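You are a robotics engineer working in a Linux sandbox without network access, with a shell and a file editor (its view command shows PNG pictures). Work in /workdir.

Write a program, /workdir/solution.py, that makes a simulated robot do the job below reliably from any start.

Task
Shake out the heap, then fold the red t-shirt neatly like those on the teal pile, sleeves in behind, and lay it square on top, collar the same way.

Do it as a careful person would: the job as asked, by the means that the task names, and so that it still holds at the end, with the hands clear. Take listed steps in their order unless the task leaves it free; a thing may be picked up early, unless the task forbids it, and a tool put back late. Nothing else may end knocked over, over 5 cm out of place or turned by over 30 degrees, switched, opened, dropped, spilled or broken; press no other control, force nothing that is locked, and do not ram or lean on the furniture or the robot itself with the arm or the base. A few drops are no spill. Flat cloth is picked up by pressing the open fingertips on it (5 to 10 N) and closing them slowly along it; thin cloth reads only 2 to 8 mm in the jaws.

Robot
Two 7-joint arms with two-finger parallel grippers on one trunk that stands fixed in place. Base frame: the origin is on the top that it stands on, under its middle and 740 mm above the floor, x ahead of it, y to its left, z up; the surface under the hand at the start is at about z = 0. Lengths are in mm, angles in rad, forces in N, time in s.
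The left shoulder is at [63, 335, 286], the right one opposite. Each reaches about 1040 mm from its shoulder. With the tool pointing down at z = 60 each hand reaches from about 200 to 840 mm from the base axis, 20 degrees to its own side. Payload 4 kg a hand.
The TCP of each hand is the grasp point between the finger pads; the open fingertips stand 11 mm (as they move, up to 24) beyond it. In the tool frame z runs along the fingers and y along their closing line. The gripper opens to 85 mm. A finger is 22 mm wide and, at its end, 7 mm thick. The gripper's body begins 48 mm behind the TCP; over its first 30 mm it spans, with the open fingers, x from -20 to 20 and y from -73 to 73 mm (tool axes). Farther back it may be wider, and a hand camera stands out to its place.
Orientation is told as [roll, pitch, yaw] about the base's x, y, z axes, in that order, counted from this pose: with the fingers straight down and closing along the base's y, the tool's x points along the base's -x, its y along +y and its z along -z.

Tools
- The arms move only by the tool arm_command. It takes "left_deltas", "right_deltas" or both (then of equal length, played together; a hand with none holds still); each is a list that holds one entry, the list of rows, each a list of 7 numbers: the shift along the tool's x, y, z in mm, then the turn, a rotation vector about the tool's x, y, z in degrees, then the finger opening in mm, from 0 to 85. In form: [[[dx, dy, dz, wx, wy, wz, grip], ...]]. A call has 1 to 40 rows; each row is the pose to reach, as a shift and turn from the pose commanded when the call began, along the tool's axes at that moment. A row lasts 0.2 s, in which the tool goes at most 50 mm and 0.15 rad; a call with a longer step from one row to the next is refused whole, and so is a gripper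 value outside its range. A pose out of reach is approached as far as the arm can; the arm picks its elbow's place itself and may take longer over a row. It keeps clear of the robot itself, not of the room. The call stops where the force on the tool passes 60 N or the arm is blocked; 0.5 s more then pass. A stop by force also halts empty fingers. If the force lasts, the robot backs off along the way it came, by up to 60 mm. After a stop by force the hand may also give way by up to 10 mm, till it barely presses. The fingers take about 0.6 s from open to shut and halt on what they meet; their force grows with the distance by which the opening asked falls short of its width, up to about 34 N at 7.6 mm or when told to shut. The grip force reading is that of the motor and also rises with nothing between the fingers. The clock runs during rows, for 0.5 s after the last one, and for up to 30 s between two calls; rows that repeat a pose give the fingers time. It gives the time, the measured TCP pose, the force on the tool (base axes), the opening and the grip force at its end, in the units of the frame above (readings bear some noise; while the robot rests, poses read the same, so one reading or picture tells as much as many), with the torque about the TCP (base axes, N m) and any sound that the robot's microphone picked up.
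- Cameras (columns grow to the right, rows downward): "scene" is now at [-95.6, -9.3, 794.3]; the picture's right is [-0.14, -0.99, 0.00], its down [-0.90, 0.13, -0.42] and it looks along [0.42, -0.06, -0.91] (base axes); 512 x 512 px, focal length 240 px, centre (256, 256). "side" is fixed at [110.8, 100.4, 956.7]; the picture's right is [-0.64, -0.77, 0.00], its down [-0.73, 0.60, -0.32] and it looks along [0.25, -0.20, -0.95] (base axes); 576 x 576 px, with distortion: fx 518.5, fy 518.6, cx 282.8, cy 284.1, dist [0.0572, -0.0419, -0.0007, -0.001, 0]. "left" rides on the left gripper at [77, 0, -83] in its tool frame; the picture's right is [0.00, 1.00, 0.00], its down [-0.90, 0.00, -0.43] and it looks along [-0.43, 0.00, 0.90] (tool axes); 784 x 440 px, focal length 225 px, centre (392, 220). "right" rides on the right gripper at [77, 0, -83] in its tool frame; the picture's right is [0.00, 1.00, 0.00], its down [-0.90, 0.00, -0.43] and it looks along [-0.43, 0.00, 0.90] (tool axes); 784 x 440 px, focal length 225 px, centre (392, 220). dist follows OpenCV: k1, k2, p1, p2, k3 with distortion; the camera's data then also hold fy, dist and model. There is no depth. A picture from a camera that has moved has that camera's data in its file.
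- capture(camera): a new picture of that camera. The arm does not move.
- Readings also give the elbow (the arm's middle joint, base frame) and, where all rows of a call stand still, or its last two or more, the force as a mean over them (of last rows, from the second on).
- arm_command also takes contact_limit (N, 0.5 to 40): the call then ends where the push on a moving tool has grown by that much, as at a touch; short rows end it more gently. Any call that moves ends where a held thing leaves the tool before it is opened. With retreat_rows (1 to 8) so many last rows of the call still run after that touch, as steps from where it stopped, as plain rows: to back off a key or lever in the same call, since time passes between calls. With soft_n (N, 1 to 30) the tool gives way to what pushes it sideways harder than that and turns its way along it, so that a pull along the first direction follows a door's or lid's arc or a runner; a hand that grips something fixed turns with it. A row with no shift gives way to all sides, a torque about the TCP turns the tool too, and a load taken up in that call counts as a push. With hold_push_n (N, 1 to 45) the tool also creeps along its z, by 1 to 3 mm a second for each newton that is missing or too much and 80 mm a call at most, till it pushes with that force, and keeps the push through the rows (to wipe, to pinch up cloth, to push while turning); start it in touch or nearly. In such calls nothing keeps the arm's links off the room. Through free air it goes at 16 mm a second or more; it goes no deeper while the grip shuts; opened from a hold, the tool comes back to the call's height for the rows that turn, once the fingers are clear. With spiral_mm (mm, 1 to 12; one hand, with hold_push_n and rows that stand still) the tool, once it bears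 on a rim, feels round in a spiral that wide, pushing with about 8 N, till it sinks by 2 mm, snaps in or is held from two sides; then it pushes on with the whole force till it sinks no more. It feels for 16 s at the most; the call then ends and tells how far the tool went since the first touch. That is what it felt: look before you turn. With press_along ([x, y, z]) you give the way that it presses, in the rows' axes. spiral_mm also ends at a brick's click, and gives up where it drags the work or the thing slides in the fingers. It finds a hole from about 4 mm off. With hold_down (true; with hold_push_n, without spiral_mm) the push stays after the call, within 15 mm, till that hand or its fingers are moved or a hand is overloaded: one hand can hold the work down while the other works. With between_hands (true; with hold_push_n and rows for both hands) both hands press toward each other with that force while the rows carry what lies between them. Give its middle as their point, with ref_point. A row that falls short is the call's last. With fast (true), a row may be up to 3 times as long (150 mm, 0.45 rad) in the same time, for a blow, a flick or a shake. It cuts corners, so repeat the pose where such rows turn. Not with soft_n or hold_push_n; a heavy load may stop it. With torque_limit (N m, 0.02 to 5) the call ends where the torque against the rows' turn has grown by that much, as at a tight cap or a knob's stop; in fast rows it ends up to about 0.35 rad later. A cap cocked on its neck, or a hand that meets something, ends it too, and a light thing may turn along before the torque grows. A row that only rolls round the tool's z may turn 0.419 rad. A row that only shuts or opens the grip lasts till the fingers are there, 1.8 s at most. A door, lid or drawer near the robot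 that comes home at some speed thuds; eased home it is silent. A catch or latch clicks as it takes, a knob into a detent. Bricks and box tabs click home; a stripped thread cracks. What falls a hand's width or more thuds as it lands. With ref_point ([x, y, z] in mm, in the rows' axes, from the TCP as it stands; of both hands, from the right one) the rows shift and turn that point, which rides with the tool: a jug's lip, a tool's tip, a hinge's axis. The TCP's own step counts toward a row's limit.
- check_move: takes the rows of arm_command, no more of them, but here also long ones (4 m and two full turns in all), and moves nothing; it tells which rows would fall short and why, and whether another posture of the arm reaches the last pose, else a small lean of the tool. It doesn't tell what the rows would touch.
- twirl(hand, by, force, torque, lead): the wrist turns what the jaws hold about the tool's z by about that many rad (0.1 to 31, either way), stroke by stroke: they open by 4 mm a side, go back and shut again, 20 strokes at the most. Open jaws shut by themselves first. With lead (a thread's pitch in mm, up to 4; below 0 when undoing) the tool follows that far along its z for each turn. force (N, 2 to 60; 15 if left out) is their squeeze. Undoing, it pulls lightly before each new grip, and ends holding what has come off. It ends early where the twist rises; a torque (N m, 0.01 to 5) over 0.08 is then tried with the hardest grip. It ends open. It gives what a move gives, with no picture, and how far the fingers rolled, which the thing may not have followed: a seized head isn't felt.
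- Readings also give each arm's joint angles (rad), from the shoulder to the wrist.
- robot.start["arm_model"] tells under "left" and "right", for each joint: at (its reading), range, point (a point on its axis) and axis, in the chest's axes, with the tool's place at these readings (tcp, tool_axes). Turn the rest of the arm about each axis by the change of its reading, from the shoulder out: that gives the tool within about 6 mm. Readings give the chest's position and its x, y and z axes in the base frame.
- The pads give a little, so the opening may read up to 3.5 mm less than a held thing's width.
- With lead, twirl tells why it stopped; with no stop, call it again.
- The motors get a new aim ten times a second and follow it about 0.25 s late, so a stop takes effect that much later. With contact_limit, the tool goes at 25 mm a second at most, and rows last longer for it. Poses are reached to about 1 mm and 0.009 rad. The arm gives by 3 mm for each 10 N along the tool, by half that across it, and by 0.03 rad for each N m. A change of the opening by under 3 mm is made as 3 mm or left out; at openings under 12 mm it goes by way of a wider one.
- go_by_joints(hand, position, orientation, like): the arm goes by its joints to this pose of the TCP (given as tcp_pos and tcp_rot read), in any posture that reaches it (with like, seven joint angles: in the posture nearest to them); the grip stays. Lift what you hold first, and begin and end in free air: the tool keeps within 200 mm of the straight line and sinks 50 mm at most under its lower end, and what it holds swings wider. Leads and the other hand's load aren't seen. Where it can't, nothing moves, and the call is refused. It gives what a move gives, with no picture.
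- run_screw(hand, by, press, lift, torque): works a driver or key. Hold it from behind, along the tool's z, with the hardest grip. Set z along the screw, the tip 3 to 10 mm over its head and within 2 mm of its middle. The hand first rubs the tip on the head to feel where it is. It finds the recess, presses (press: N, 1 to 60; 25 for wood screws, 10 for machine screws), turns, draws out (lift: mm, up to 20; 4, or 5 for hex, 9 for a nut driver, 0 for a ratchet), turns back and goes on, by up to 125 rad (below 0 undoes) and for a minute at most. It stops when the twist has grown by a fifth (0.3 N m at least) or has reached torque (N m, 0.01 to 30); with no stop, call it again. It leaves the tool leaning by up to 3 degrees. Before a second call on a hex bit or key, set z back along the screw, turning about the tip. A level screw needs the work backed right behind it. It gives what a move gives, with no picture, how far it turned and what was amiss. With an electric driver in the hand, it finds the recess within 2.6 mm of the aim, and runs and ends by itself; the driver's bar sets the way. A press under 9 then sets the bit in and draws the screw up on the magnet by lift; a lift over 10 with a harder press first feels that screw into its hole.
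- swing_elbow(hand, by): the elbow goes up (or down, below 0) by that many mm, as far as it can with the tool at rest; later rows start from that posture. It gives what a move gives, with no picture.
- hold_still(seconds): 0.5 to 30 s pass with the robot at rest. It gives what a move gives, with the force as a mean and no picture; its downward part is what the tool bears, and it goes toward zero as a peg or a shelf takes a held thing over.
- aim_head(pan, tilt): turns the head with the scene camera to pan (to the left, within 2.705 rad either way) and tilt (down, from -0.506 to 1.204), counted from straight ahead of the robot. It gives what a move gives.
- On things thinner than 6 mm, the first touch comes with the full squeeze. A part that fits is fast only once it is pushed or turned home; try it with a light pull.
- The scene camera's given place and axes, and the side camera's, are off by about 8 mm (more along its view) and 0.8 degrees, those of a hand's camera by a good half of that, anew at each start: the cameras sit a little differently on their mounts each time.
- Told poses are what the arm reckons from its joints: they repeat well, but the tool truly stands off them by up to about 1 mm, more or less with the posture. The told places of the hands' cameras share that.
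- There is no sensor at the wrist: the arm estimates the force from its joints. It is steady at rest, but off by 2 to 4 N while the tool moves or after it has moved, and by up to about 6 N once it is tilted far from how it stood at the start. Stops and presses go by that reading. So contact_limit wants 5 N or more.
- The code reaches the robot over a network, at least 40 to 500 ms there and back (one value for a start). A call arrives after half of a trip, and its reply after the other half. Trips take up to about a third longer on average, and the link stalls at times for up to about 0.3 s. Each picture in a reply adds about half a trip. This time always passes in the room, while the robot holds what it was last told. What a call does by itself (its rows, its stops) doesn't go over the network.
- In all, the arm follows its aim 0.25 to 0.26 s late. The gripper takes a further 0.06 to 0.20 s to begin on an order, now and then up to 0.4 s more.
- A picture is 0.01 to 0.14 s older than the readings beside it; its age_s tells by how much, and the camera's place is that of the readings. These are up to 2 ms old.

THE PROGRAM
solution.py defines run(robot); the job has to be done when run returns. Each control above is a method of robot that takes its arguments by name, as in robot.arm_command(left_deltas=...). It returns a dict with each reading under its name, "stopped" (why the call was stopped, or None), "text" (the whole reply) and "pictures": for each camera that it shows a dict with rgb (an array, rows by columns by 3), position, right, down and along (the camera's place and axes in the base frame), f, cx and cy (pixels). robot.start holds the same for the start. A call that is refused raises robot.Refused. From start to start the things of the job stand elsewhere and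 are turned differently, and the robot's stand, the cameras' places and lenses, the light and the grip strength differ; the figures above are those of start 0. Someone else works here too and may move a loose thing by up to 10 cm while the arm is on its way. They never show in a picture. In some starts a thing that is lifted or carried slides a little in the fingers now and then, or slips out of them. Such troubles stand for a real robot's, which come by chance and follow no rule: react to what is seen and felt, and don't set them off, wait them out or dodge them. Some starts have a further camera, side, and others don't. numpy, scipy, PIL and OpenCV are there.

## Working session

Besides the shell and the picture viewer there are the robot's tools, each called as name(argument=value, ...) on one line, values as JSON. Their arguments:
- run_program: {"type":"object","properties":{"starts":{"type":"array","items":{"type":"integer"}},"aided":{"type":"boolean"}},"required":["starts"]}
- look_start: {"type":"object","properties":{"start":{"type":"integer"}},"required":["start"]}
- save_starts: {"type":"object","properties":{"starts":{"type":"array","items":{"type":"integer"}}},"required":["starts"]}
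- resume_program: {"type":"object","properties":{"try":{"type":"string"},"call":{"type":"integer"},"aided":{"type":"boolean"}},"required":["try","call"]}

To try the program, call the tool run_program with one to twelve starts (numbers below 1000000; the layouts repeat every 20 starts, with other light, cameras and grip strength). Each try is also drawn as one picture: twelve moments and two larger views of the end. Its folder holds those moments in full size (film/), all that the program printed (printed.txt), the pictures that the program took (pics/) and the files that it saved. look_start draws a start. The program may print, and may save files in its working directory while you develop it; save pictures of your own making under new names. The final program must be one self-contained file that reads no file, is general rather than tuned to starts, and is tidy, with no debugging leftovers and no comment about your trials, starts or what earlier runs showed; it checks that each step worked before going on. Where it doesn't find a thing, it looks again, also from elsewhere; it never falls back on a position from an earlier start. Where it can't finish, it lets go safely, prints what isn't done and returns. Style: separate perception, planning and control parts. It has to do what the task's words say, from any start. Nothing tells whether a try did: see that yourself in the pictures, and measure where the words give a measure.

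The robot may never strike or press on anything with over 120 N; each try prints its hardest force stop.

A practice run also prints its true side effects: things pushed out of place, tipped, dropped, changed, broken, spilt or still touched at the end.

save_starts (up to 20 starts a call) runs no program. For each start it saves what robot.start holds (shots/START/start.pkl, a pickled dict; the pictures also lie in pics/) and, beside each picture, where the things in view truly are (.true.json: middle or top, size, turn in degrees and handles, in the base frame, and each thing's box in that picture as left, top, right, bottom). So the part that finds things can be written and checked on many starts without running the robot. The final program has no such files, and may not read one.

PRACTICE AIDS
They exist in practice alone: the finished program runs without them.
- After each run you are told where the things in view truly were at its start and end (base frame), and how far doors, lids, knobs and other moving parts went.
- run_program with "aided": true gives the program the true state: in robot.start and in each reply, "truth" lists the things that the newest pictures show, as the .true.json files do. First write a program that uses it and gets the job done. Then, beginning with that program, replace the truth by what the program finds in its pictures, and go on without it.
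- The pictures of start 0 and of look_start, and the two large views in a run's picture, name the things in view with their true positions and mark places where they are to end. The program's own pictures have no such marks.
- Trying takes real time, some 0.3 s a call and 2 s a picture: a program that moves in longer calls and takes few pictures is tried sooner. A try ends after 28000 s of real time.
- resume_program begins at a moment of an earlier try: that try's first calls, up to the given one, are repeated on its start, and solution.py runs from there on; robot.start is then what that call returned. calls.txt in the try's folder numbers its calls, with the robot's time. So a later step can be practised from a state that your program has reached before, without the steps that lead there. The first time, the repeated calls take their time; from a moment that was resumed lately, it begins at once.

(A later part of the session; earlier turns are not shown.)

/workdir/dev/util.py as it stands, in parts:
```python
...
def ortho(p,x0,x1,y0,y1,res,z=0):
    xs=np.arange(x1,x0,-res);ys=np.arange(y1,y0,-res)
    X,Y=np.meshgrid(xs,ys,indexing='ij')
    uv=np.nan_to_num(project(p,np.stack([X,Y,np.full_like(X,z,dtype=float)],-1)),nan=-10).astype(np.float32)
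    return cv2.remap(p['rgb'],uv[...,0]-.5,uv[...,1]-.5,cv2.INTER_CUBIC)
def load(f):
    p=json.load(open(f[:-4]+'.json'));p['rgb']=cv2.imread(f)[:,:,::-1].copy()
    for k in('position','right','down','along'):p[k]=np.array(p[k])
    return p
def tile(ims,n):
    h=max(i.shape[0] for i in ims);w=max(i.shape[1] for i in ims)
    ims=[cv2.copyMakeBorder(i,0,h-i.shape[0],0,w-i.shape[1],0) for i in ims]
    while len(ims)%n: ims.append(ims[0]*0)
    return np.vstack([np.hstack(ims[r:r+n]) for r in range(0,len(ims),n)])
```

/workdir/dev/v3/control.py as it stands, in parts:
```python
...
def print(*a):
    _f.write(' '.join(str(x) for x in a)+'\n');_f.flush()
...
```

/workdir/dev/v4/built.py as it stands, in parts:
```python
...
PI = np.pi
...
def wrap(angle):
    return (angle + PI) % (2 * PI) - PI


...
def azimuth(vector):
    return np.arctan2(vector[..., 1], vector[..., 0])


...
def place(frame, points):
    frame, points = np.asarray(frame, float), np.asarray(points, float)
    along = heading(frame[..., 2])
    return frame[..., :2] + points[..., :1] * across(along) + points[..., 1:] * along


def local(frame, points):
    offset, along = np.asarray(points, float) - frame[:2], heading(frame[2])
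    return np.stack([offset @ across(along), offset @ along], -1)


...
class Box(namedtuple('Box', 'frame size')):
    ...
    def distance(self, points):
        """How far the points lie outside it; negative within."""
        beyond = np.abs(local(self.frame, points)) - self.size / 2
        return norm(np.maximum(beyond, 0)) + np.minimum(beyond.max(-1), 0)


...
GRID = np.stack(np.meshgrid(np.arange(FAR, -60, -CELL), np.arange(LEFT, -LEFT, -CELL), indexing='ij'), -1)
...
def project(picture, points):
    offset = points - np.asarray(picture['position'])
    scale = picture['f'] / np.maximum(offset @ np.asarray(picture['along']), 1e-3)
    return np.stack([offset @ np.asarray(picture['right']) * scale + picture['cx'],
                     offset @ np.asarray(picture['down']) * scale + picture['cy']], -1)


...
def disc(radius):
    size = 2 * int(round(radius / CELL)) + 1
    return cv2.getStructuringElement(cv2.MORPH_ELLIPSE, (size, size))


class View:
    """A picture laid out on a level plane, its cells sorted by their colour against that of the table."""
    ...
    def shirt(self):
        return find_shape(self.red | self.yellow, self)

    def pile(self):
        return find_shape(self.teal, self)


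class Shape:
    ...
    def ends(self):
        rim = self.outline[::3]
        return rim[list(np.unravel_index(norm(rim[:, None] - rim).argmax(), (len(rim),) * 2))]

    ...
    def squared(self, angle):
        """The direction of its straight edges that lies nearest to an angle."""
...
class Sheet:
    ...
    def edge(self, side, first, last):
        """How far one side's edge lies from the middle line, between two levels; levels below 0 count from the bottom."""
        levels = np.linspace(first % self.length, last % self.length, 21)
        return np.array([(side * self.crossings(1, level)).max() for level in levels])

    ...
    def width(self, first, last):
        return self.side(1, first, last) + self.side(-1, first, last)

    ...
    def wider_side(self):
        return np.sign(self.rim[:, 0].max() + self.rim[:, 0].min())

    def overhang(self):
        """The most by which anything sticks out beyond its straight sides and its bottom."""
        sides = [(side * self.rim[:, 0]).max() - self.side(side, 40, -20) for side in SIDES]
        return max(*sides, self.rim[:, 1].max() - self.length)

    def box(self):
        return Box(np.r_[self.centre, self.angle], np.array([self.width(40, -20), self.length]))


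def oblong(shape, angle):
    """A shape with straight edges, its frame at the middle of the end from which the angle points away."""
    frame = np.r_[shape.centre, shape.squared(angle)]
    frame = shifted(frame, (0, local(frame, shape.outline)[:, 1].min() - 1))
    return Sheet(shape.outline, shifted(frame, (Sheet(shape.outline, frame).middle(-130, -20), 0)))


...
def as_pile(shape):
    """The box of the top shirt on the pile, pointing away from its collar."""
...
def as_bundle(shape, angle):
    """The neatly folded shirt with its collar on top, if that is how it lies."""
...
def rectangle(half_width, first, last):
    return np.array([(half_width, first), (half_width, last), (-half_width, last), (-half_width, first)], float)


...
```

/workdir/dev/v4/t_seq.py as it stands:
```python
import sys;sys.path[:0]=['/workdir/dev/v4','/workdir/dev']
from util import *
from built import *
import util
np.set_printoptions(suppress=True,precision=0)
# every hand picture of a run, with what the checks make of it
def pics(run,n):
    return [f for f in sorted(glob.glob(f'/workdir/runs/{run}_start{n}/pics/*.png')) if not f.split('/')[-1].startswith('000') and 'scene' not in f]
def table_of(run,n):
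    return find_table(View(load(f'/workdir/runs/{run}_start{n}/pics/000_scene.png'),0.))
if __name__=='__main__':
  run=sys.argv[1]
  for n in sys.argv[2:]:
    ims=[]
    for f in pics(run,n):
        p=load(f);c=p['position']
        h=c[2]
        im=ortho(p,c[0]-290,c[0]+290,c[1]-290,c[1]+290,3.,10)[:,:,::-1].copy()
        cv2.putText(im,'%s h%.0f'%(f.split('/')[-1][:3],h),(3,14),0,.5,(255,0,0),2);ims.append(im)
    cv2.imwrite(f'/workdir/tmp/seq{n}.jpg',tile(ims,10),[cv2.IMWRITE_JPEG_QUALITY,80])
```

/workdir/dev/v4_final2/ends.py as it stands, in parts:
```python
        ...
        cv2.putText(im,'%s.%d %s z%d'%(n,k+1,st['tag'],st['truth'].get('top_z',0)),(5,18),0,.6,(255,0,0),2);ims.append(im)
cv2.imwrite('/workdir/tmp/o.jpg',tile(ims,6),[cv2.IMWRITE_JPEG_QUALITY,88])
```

View /workdir/tmp/seq222.jpg

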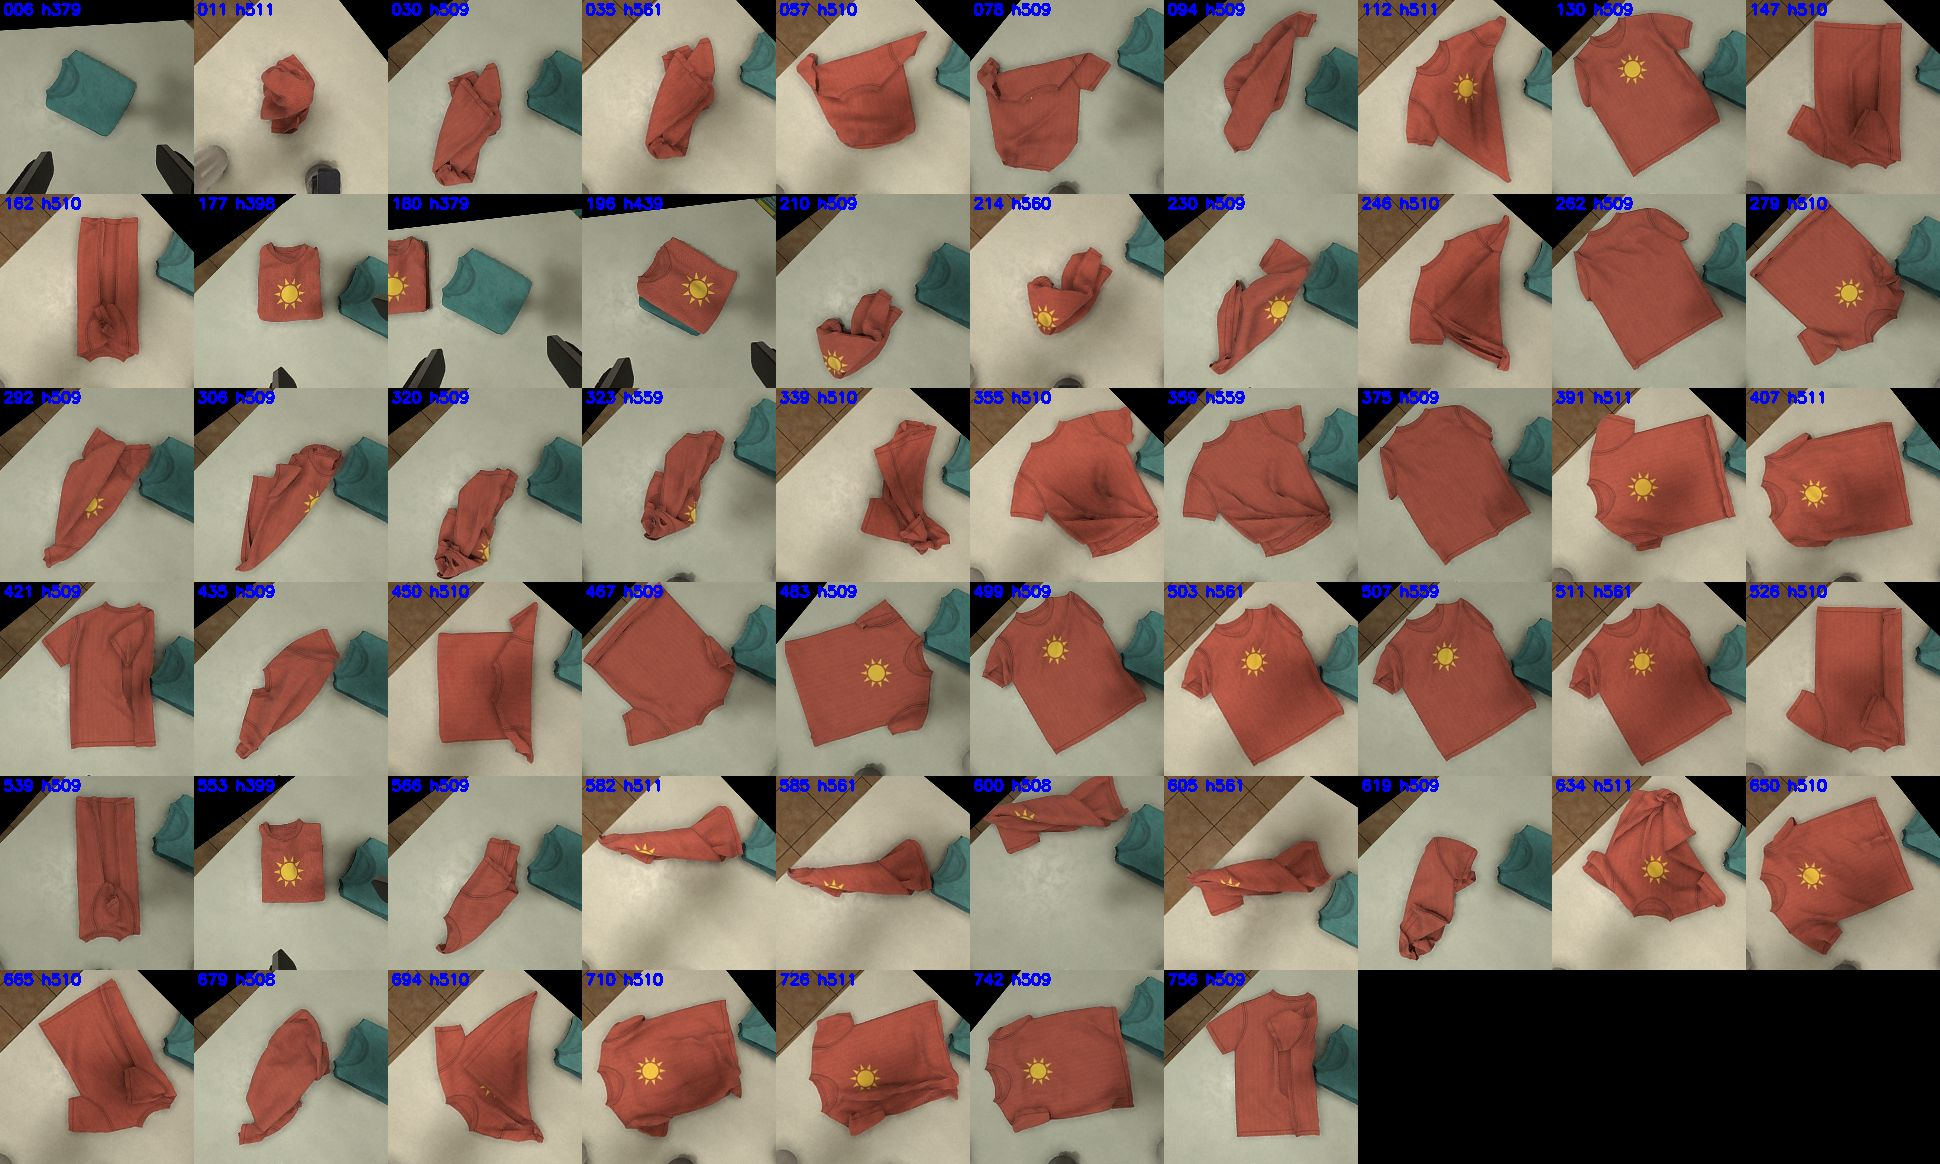

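View /workdir/tmp/seq226.jpg

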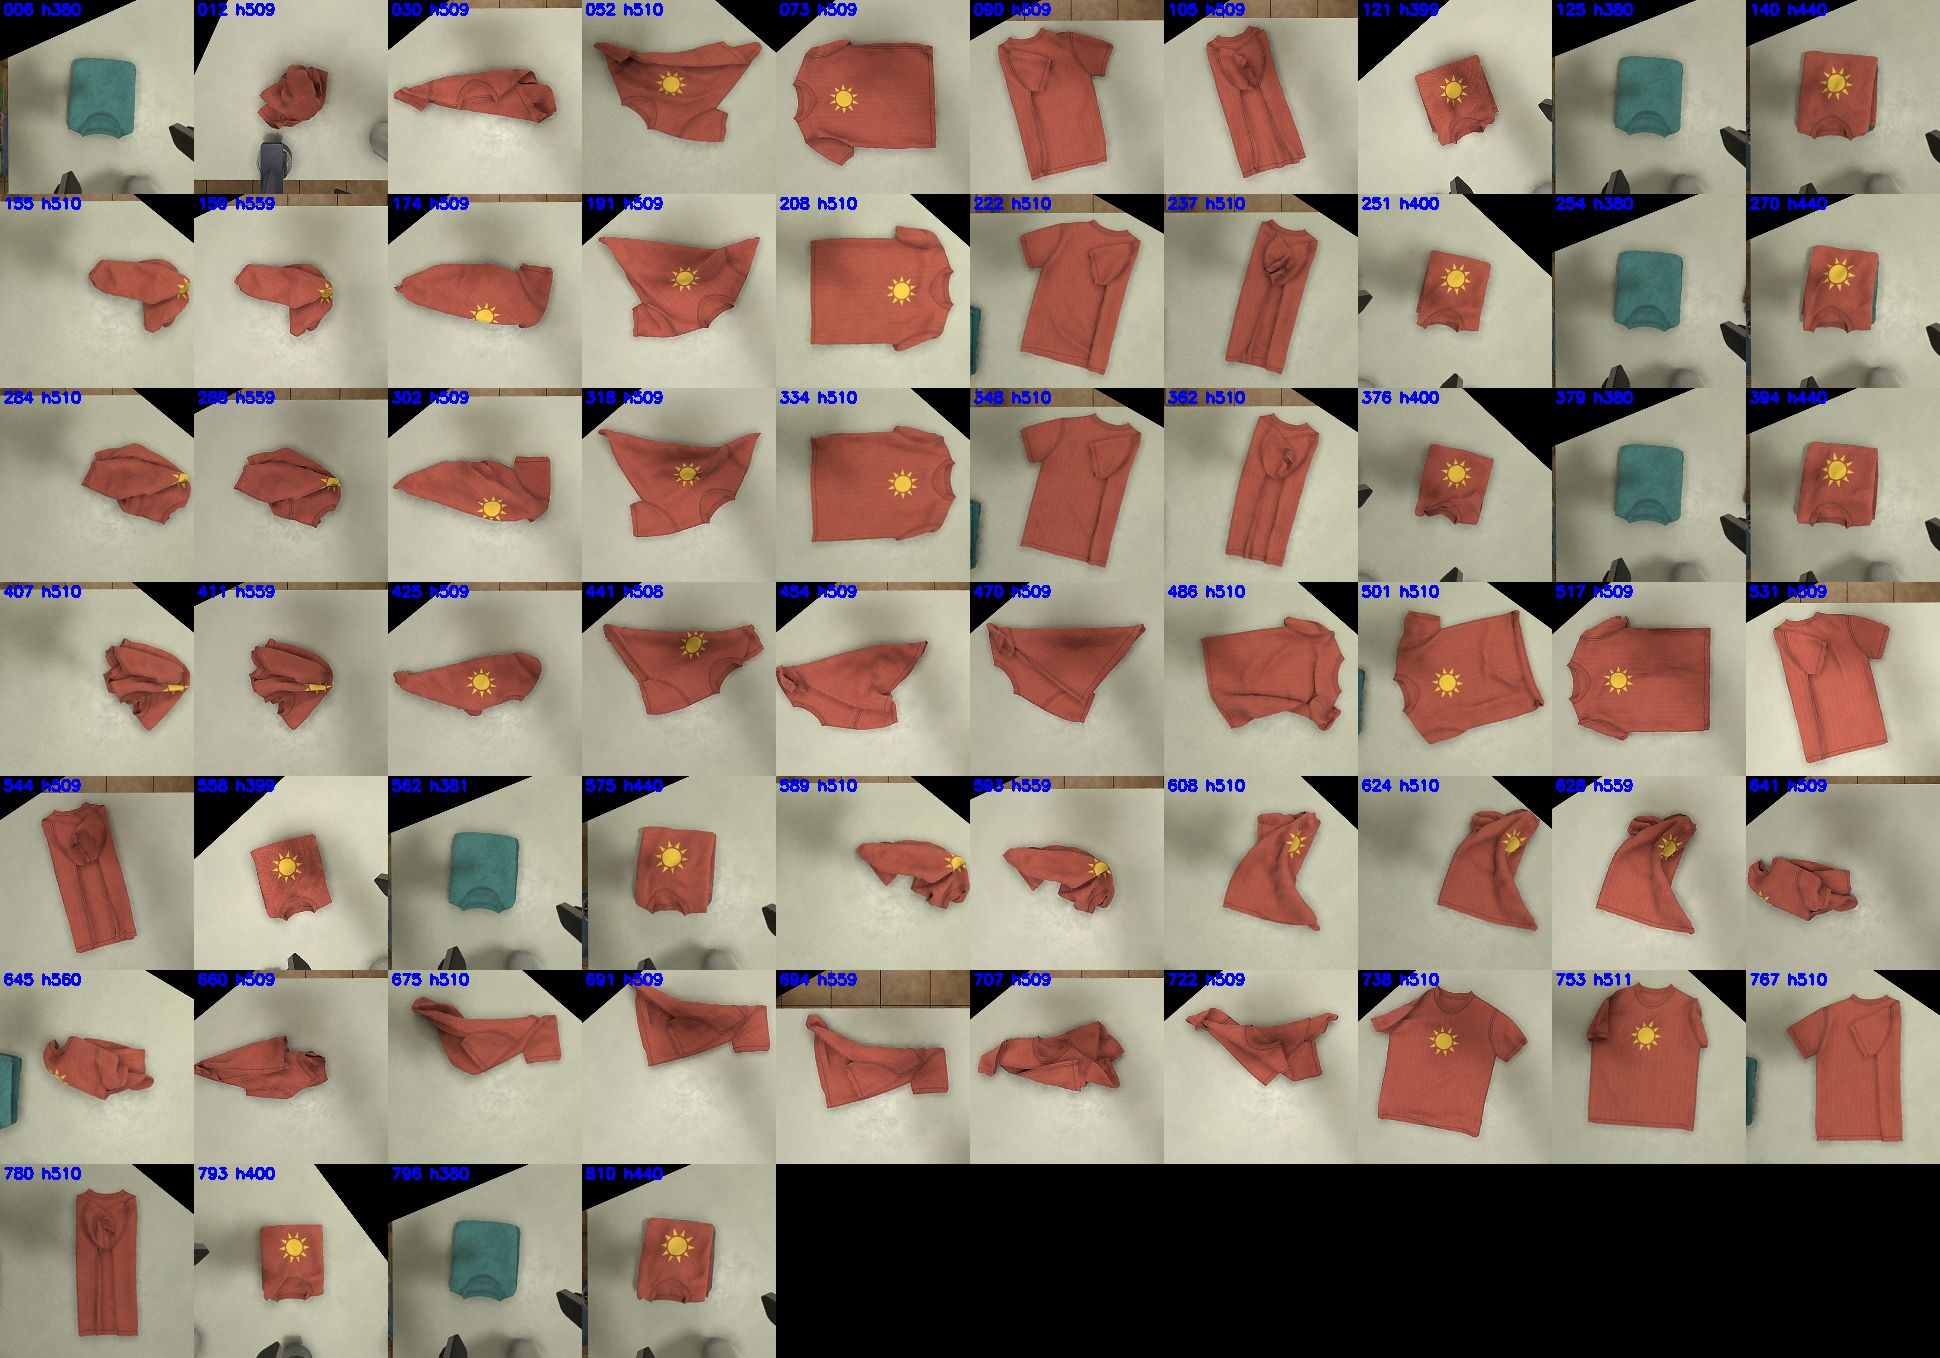

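```bash
cd /workdir/dev/v4; cat > t_chk.py <<'E'
from t_seq import *
run=sys.argv[1];ims=[]
cs=np.array(list(itertools.product((-.5,.5),repeat=2)))
def crop(p,fr,z,txt):
    I,J=np.meshgrid(np.arange(-150,150,1.),np.arange(-140,140,1.),indexing='ij');G=place(fr,np.dstack([J,I]))
    im=cv2.remap(p['rgb'],(util.project(p,np.dstack([G,np.full(I.shape,z)]))-.5).astype(np.float32),None,cv2.INTER_CUBIC)[:,:,::-1].copy()
    cv2.putText(im,txt,(3,16),0,.55,(255,0,0),2);return im
def describe(sh,ang):
    S=oblong(sh,ang);a,l=local(S.frame,sh.emblem)
    cr=(local(S.frame,sh.creases)[:,1]<80).sum()*4
    return S,'w %.0f l %.0f emb %.0f/%.0f share %.2f creases %d over %.0f'%(S.width(40,-20),S.length,a,l,sh.emblem_share,cr,S.overhang())
for n in sys.argv[2:]:
    tab=table_of(run,n);pile=None;bund=None
    for f in pics(run,n):
        p=load(f);h=p['position'][2];k=f.split('/')[-1][:3]
        if abs(h-380)<5:
            t=View(p,30.,tab).pile();q=as_pile(t) if t else None
            if q: pile=q;pp=p
            else: print(n,k,'pile not read')
        elif abs(h-400)<5:
            sh=View(p,15.,tab).shirt()
            if sh.emblem is None: print(n,k,'bundle no emblem');continue
            ang=azimuth(sh.emblem-sh.centre);S,d=describe(sh,ang);bund=S
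            print(n,k,'BUNDLE',d,'OK' if as_bundle(sh,S.angle) else 'REJ')
        elif abs(h-440)<5:
            v=View(p,57.,tab);sh=v.shirt();S,d=describe(sh,pile.frame[2]);b=S.box()
            off=local(pile.frame,place(b.frame,cs*b.size))-cs*(pile.size+10)
            teal=GRID[cv2.morphologyEx(v.teal.astype(np.uint8),cv2.MORPH_OPEN,disc(4))>0];teal=teal[pile.distance(teal)<60]
            show=np.sort(b.distance(teal))[:-10].max(initial=0)
            tl=local(pile.frame,teal).mean(0) if len(teal) else 0
            print(n,k,' STACK',d,'OK' if as_bundle(sh,pile.frame[2]) else 'REJ','| pile',pile.size,'mid',local(pile.frame,b.frame[:2]),'turn %.1f'%np.degrees(wrap(S.angle-pile.frame[2])),'corner %.0f show %.0f'%(np.abs(off).max(),show),'teal at',tl,'pilexy',pile.frame[:2])
            im=crop(p,pile.frame,57.,f'{n} {k}');w,l=(pile.size/2).astype(int);cv2.rectangle(im,(140-w,150-l),(140+w,150+l),(255,255,0),1);ims.append(im)
cv2.imwrite(f'/workdir/tmp/chk{run}.jpg',tile(ims,7),[cv2.IMWRITE_JPEG_QUALITY,88])
E
(python3 t_chk.py 042 201 202 203 204 207 208 209 213 214 215 216 219 > /workdir/tmp/chk042.txt 2>&1 &) ; python3 t_chk.py 047 220 221 222 225 226 228 229 230 231 233 237 238; sleep 3; echo; cat /workdir/tmp/chk042.txt
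```

```text
220 285 BUNDLE w 177 l 240 emb 7/163 share 0.63 creases 76 over 5 REJ
220 441 BUNDLE w 186 l 228 emb 2/148 share 0.57 creases 152 over 2 OK
220 460  STACK w 185 l 227 emb 0/145 share 0.71 creases 60 over 3 OK | pile [177. 218.] mid [ 8. -9.] turn -3.3 corner 16 show 0 teal at 0 pilexy [345. 451.]
221 174 BUNDLE w 187 l 230 emb -8/151 share 0.83 creases 168 over 2 OK
222 177 BUNDLE w 180 l 230 emb -1/153 share 0.92 creases 84 over 5 OK
222 196  STACK w 181 l 231 emb 5/152 share 0.84 creases 8 over 5 OK | pile [178. 219.] mid [29.  1.] turn -2.8 corner 38 show 21 teal at [-74.  -8.] pilexy [ 455. -288.]
222 553 BUNDLE w 179 l 244 emb -12/154 share 0.93 creases 112 over 5 REJ
225 270 BUNDLE w 192 l 210 emb -1/157 share 0.78 creases 372 over 2 OK
225 289  STACK w 200 l 213 emb 4/161 share 0.90 creases 184 over 6 REJ | pile [179. 221.] mid [ 8. -3.] turn -2.6 corner 18 show 0 teal at 0 pilexy [349. 420.]
225 456 BUNDLE w 183 l 219 emb -5/154 share 0.63 creases 68 over 3 OK
225 475  STACK w 181 l 219 emb 5/152 share 0.88 creases 72 over 6 OK | pile [179. 221.] mid [3. 3.] turn -0.8 corner 10 show 0 teal at 0 pilexy [349. 420.]
226 121 BUNDLE w 196 l 226 emb 4/151 share 0.71 creases 184 over 2 OK
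226 140  STACK w 202 l 227 emb 7/150 share 0.83 creases 192 over 3 REJ | pile [178. 220.] mid [17. -4.] turn -0.4 corner 25 show 0 teal at 0 pilexy [346. 445.]
226 251 BUNDLE w 183 l 229 emb 2/161 share 1.00 creases 60 over 2 OK
226 270  STACK w 178 l 227 emb 9/160 share 0.83 creases 88 over 4 OK | pile [179. 220.] mid [13. -7.] turn -3.1 corner 25 show 0 teal at 0 pilexy [346. 446.]
226 376 BUNDLE w 190 l 216 emb -0/147 share 0.95 creases 304 over 3 OK
226 394  STACK w 200 l 220 emb 9/152 share 0.87 creases 184 over 3 REJ | pile [179. 221.] mid [14. -9.] turn -1.6 corner 22 show 0 teal at 0 pilexy [346. 446.]
226 558 BUNDLE w 191 l 226 emb 7/151 share 0.80 creases 136 over 3 OK
226 575  STACK w 200 l 227 emb 14/152 share 0.86 creases 64 over 2 REJ | pile [184. 221.] mid [15. -3.] turn -0.9 corner 20 show 0 teal at 0 pilexy [346. 450.]
226 793 BUNDLE w 179 l 221 emb -7/156 share 0.95 creases 96 over 2 OK
226 810  STACK w 188 l 222 emb 3/155 share 0.91 creases 100 over 2 OK | pile [184. 221.] mid [11. -8.] turn -1.3 corner 16 show 0 teal at 0 pilexy [346. 449.]
228 165 BUNDLE w 196 l 212 emb 5/144 share 0.85 creases 68 over 4 OK
228 185  STACK w 205 l 207 emb 16/139 share 0.86 creases 16 over 8 REJ | pile [175. 216.] mid [  8. -11.] turn -1.6 corner 23 show 0 teal at 0 pilexy [ 460. -315.]
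228 356 BUNDLE w 191 l 216 emb 15/154 share 0.85 creases 80 over 5 OK
228 374  STACK w 190 l 214 emb 21/152 share 0.77 creases 88 over 4 OK | pile [175. 216.] mid [10. -1.] turn 2.3 corner 17 show 0 teal at 0 pilexy [ 460. -315.]
229 190 BUNDLE w 196 l 222 emb -4/143 share 0.81 creases 0 over 3 OK
229 210  STACK w 194 l 224 emb -1/145 share 0.82 creases 64 over 3 OK | pile [176. 216.] mid [ 5. -4.] turn -1.1 corner 11 show 0 teal at 0 pilexy [ 480. -415.]
230 169 BUNDLE w 196 l 236 emb 4/150 share 0.79 creases 48 over 3 OK
230 189  STACK w 193 l 242 emb 10/155 share 0.79 creases 44 over 5 REJ | pile [178. 220.] mid [ 8. -4.] turn 1.2 corner 13 show 0 teal at 0 pilexy [352. 331.]
230 429 BUNDLE w 187 l 228 emb 4/144 share 0.74 creases 0 over 6 OK
230 447  STACK w 196 l 239 emb 7/152 share 0.78 creases 0 over 7 REJ | pile [179. 220.] mid [ 4. -8.] turn -1.1 corner 15 show 0 teal at 0 pilexy [351. 331.]
230 613 BUNDLE w 186 l 221 emb 7/150 share 0.69 creases 0 over 3 OK
230 631  STACK w 185 l 231 emb 10/156 share 0.74 creases 16 over 6 OK | pile [179. 220.] mid [ 4. -6.] turn 1.6 corner 9 show 0 teal at 0 pilexy [351. 332.]
231 139 BUNDLE w 174 l 222 emb 6/147 share 0.80 creases 76 over 6 OK
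231 159  STACK w 185 l 227 emb 15/149 share 0.88 creases 44 over 12 OK | pile [177. 217.] mid [ 3. -1.] turn 2.3 corner 8 show 0 teal at 0 pilexy [ 442. -309.]
233 138 BUNDLE w 180 l 226 emb 2/151 share 0.82 creases 860 over 2 REJ
233 268 BUNDLE w 190 l 229 emb -16/152 share 0.85 creases 32 over 4 OK
237 151 BUNDLE w 177 l 217 emb 5/147 share 0.66 creases 12 over 3 OK
237 172  STACK w 188 l 222 emb 10/153 share 0.86 creases 84 over 4 OK | pile [177. 218.] mid [ 9. -3.] turn 0.1 corner 10 show 0 teal at 0 pilexy [352. 421.]
238 121 BUNDLE w 178 l 230 emb -12/155 share 0.65 creases 52 over 3 OK
238 140  STACK w 186 l 223 emb -1/152 share 0.83 creases 124 over 4 OK | pile [174. 215.] mid [-5. -4.] turn 1.9 corner 10 show 0 teal at 0 pilexy [347. 384.]

201 154 BUNDLE w 196 l 221 emb -15/160 share 0.88 creases 100 over 3 OK
202 195 BUNDLE w 182 l 222 emb -2/157 share 0.91 creases 104 over 4 OK
202 214  STACK w 183 l 224 emb 2/159 share 0.68 creases 12 over 7 OK | pile [178. 219.] mid [ 2. -3.] turn 1.4 corner 7 show 0 teal at 0 pilexy [ 446. -285.]
203 120 BUNDLE w 178 l 224 emb -0/151 share 0.69 creases 12 over 3 OK
203 140  STACK w 184 l 232 emb 1/156 share 0.68 creases 212 over 3 OK | pile [176. 217.] mid [ 4. -5.] turn -3.2 corner 13 show 0 teal at 0 pilexy [336. 425.]
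204 290 BUNDLE w 183 l 213 emb -2/142 share 0.69 creases 144 over 5 OK
204 309  STACK w 192 l 224 emb 5/150 share 0.75 creases 16 over 5 OK | pile [179. 220.] mid [ 1. -5.] turn 0.7 corner 10 show 0 teal at 0 pilexy [342. 445.]
207 217 BUNDLE w 195 l 225 emb 22/144 share 0.78 creases 84 over 2 OK
207 236  STACK w 187 l 227 emb 19/146 share 0.76 creases 60 over 4 OK | pile [177. 218.] mid [-1.  3.] turn -2.7 corner 8 show 0 teal at 0 pilexy [353. 371.]
208 162 BUNDLE w 172 l 200 emb 7/147 share 0.83 creases 228 over 7 REJ
208 275 BUNDLE w 187 l 230 emb -4/154 share 0.66 creases 80 over 4 OK
208 294  STACK w 174 l 226 emb 6/151 share 0.65 creases 196 over 7 OK | pile [173. 213.] mid [-1. -1.] turn -1.7 corner 9 show 0 teal at 0 pilexy [ 455. -317.]
209 174 BUNDLE w 187 l 219 emb -0/148 share 0.87 creases 136 over 3 OK
209 193  STACK w 187 l 219 emb 7/145 share 0.70 creases 160 over 2 OK | pile [175. 216.] mid [-2. -1.] turn -1.6 corner 7 show 0 teal at 0 pilexy [ 481. -414.]
213 139 BUNDLE w 192 l 225 emb 4/157 share 0.84 creases 16 over 4 OK
214 121 BUNDLE w 176 l 215 emb 4/154 share 0.72 creases 168 over 6 OK
214 141  STACK w 171 l 211 emb 12/153 share 0.69 creases 520 over 2 OK | pile [174. 215.] mid [-3.  5.] turn -0.2 corner 12 show 0 teal at 0 pilexy [351. 341.]
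215 136 BUNDLE w 189 l 217 emb 9/152 share 0.71 creases 92 over 2 OK
215 156  STACK w 191 l 214 emb 11/147 share 0.74 creases 16 over 2 OK | pile [176. 218.] mid [ 7. -4.] turn -1.6 corner 14 show 0 teal at 0 pilexy [337. 414.]
216 156 BUNDLE w 175 l 229 emb -5/148 share 0.87 creases 84 over 3 OK
216 176  STACK w 170 l 229 emb -0/149 share 0.82 creases 224 over 5 OK | pile [172. 211.] mid [ 0. -2.] turn 1.6 corner 9 show 0 teal at 0 pilexy [352. 384.]
219 157 BUNDLE w 196 l 216 emb -3/153 share 0.74 creases 0 over 4 OK
219 177  STACK w 186 l 217 emb 0/152 share 0.73 creases 208 over 2 OK | pile [174. 214.] mid [8. 2.] turn -0.6 corner 11 show 0 teal at 0 pilexy [364. 351.]
```

```bash
cd /workdir/dev/v4; cat > t_half.py <<'E'
from t_seq import *
ims=[]
for run,n,k in [('047',222,'421'),('047',222,'665'),('047',222,'756'),('047',222,'147'),('047',222,'526')]:
    f=glob.glob(f'/workdir/runs/{run}_start{n}/pics/{k}_*.png')[0];p=load(f);tab=table_of(run,n)
    v=View(p,4.,tab);sh=v.shirt();e=sh.ends();a0=sh.squared(0.)
    best=None
    for a in a0+np.arange(4)*PI/2:
        S=oblong(sh,a)
        if abs(S.length-435)<60 and S.width(60,160)>S.width(-130,-20): best=S
    S=best
    print(n,k,'len %.0f'%S.length,'w %.0f'%S.width(-130,-20),'ptp %.0f'%np.ptp(S.edge(-S.wider_side(),55,-35)),S.edge(-S.wider_side(),55,-35),'emb',sh.emblem,'frame',S.frame[:2],np.degrees(S.angle).round())
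    im=ortho(p,150,800,-450,330,1.6,4)[:,:,::-1].copy();ims.append(im)
cv2.imwrite('/workdir/tmp/o.jpg',tile(ims,3),[cv2.IMWRITE_JPEG_QUALITY,85])
E
rm -f /workdir/tmp/o.jpg; python3 t_half.py
```

```text
222 421 len 436 w 249 ptp 16 [133. 132. 132. 132. 132. 129. 129. 128. 128. 124. 119. 118. 119. 117.
 120. 122. 123. 124. 125. 126. 127.] emb None frame [694. -50.] 181.0
222 665 len 430 w 255 ptp 17 [126. 127. 124. 124. 120. 118. 114. 119. 120. 121. 121. 121. 122. 124.
 125. 125. 125. 127. 128. 130. 131.] emb None frame [ 196. -121.] 30.0
222 756 len 438 w 243 ptp 22 [134. 134. 135. 134. 129. 125. 125. 123. 122. 118. 113. 114. 117. 117.
 120. 121. 120. 121. 122. 122. 124.] emb None frame [694. -43.] 183.0
222 147 len 435 w 259 ptp 5 [133. 131. 129. 129. 128. 128. 128. 130. 130. 131. 131. 131. 131. 131.
 131. 130. 130. 129. 130. 130. 130.] emb None frame [146.   8.] -1.0
222 526 len 436 w 257 ptp 9 [137. 137. 135. 135. 134. 133. 133. 133. 133. 133. 133. 131. 131. 131.
 129. 128. 128. 128. 128. 129. 128.] emb None frame [140.  -1.] -0.0
```

View /workdir/tmp/o.jpg

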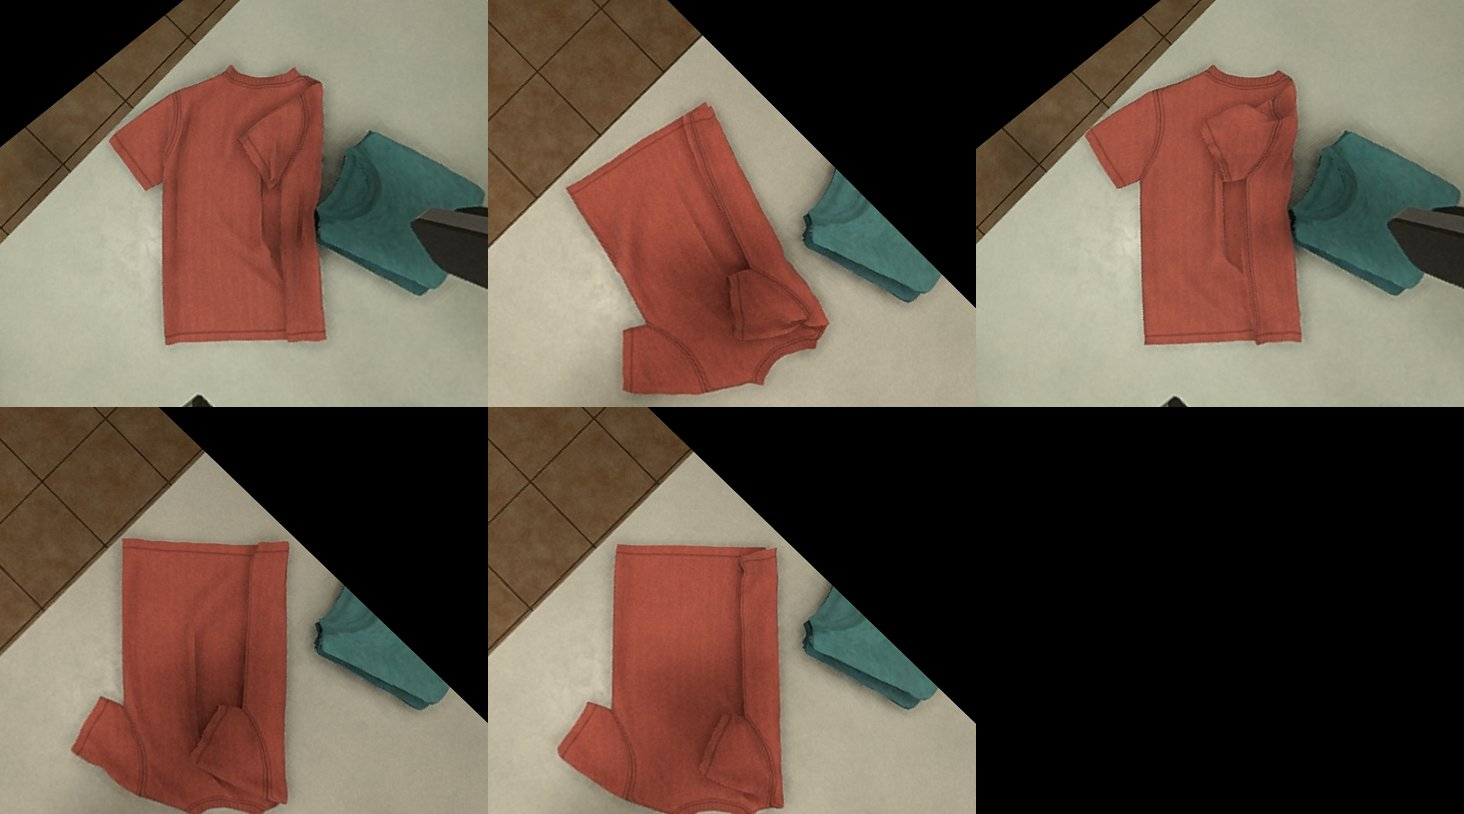

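View /workdir/tmp/seq220.jpg

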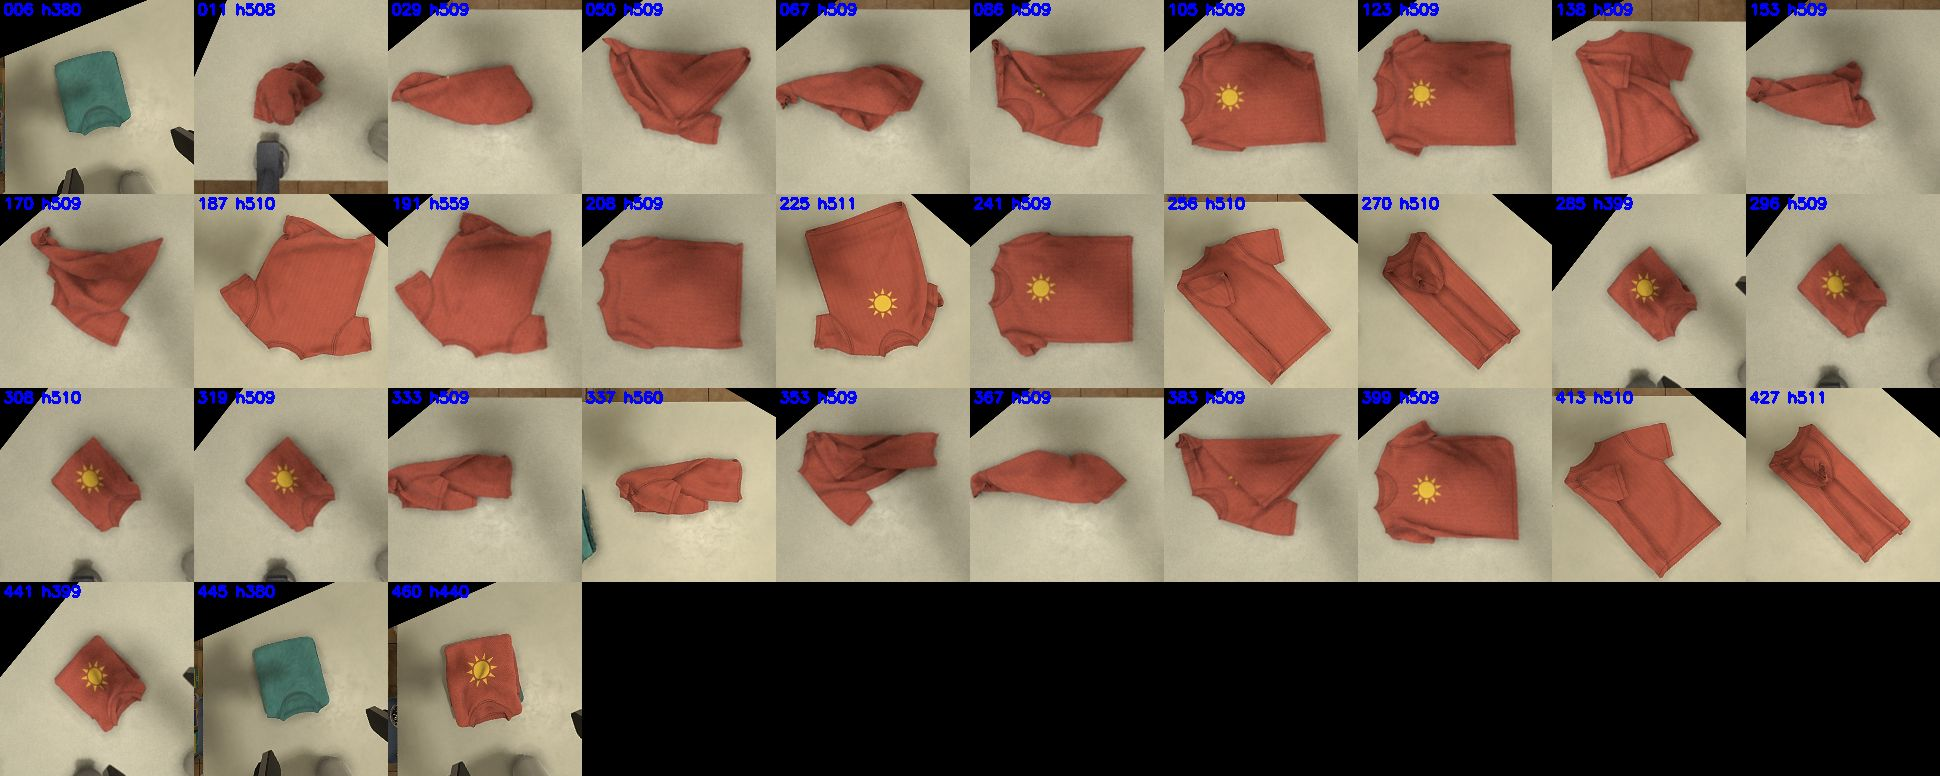

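View /workdir/tmp/seq225.jpg

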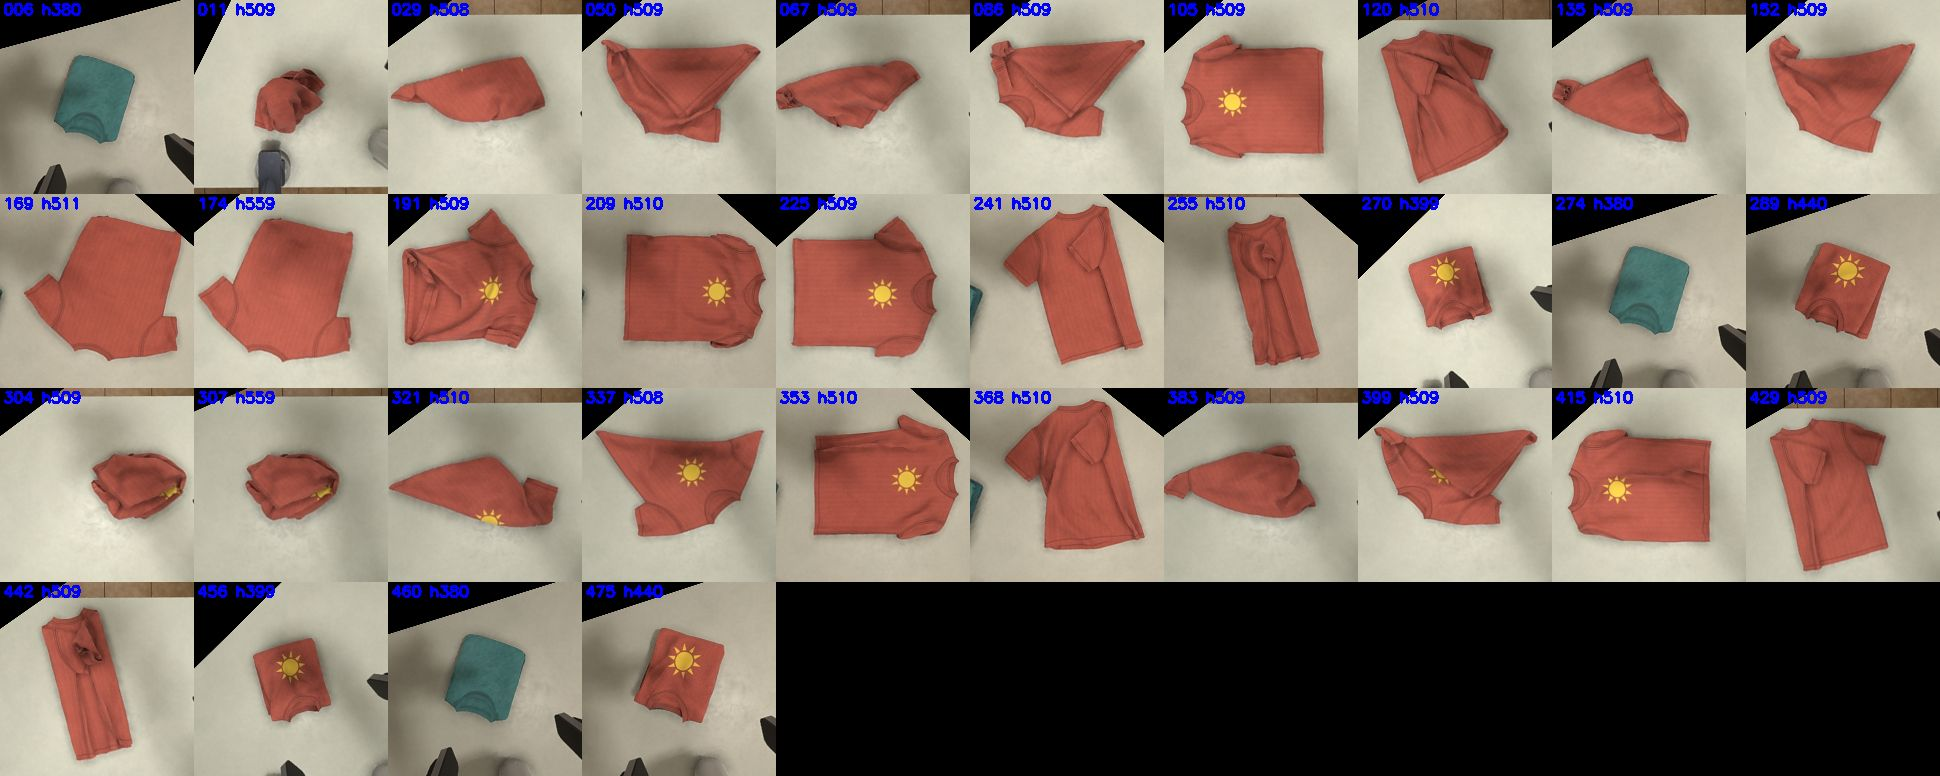

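```bash
cd /workdir/runs; for d in 047_* 042_*; do echo $d $(stat -c '%y' $d/solution.py | cut -c12-19) $(stat -c '%y' $d/calls.txt | cut -c12-19) $(stat -c '%y' $d/film.png | cut -c12-19) $(ls -t $d/pics | head -1) $(stat -c '%y' $d/pics/$(ls -t $d/pics | head -1) | cut -c12-19) $(tail -1 $d/calls.txt | cut -c1-16); done
```

```text
047_start220 10:36:30 00:00:00 00:00:00 000_left.json 00:00:00 405 1158.0 s cap
047_start221 10:36:33 00:00:00 00:00:00 000_left.json 00:00:00 154 471.1 s capt
047_start222 10:36:32 00:00:00 00:00:00 000_left.json 00:00:00 692 2103.3 s arm
047_start225 10:35:57 00:00:00 00:00:00 000_left.json 00:00:00 419 1271.8 s cap
047_start226 10:35:58 00:00:00 00:00:00 000_left.json 00:00:00 741 2459.1 s cap
047_start228 10:36:30 00:00:00 00:00:00 000_left.json 00:00:00 321 1051.0 s cap
047_start229 10:35:55 00:00:00 00:00:00 000_left.json 00:00:00 168 538.0 s capt
047_start230 10:35:57 00:00:00 00:00:00 000_left.json 00:00:00 570 1662.1 s cap
047_start231 10:36:31 00:00:00 00:00:00 000_left.json 00:00:00 123 409.3 s capt
047_start233 10:36:32 00:00:00 00:00:00 000_left.json 00:00:00 240 762.4 s capt
047_start237 10:35:57 00:00:00 00:00:00 000_left.json 00:00:00 136 405.5 s capt
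047_start238 10:35:56 00:00:00 00:00:00 000_left.json 00:00:00 109 353.6 s capt
042_start201 08:25:59 00:00:00 00:00:00 000_left.json 00:00:00 138 447.5 s capt
042_start202 08:25:00 00:00:00 00:00:00 000_left.json 00:00:00 173 529.5 s capt
042_start203 08:25:01 00:00:00 00:00:00 000_left.json 00:00:00 108 334.2 s capt
042_start204 08:25:57 00:00:00 00:00:00 000_left.json 00:00:00 260 768.4 s capt
042_start207 08:26:01 00:00:00 00:00:00 000_left.json 00:00:00 193 640.2 s capt
042_start208 08:25:01 00:00:00 00:00:00 000_left.json 00:00:00 248 752.8 s capt
042_start209 08:25:01 00:00:00 00:00:00 000_left.json 00:00:00 154 481.9 s capt
042_start213 08:26:00 00:00:00 00:00:00 000_left.json 00:00:00 124 427.9 s capt
042_start214 08:26:00 00:00:00 00:00:00 000_left.json 00:00:00 109 342.0 s capt
042_start215 08:25:02 00:00:00 00:00:00 000_left.json 00:00:00 123 370.8 s capt
042_start216 08:26:01 00:00:00 00:00:00 000_left.json 00:00:00 139 467.2 s capt
042_start219 08:25:01 00:00:00 00:00:00 000_left.json 00:00:00 140 442.7 s capt
```

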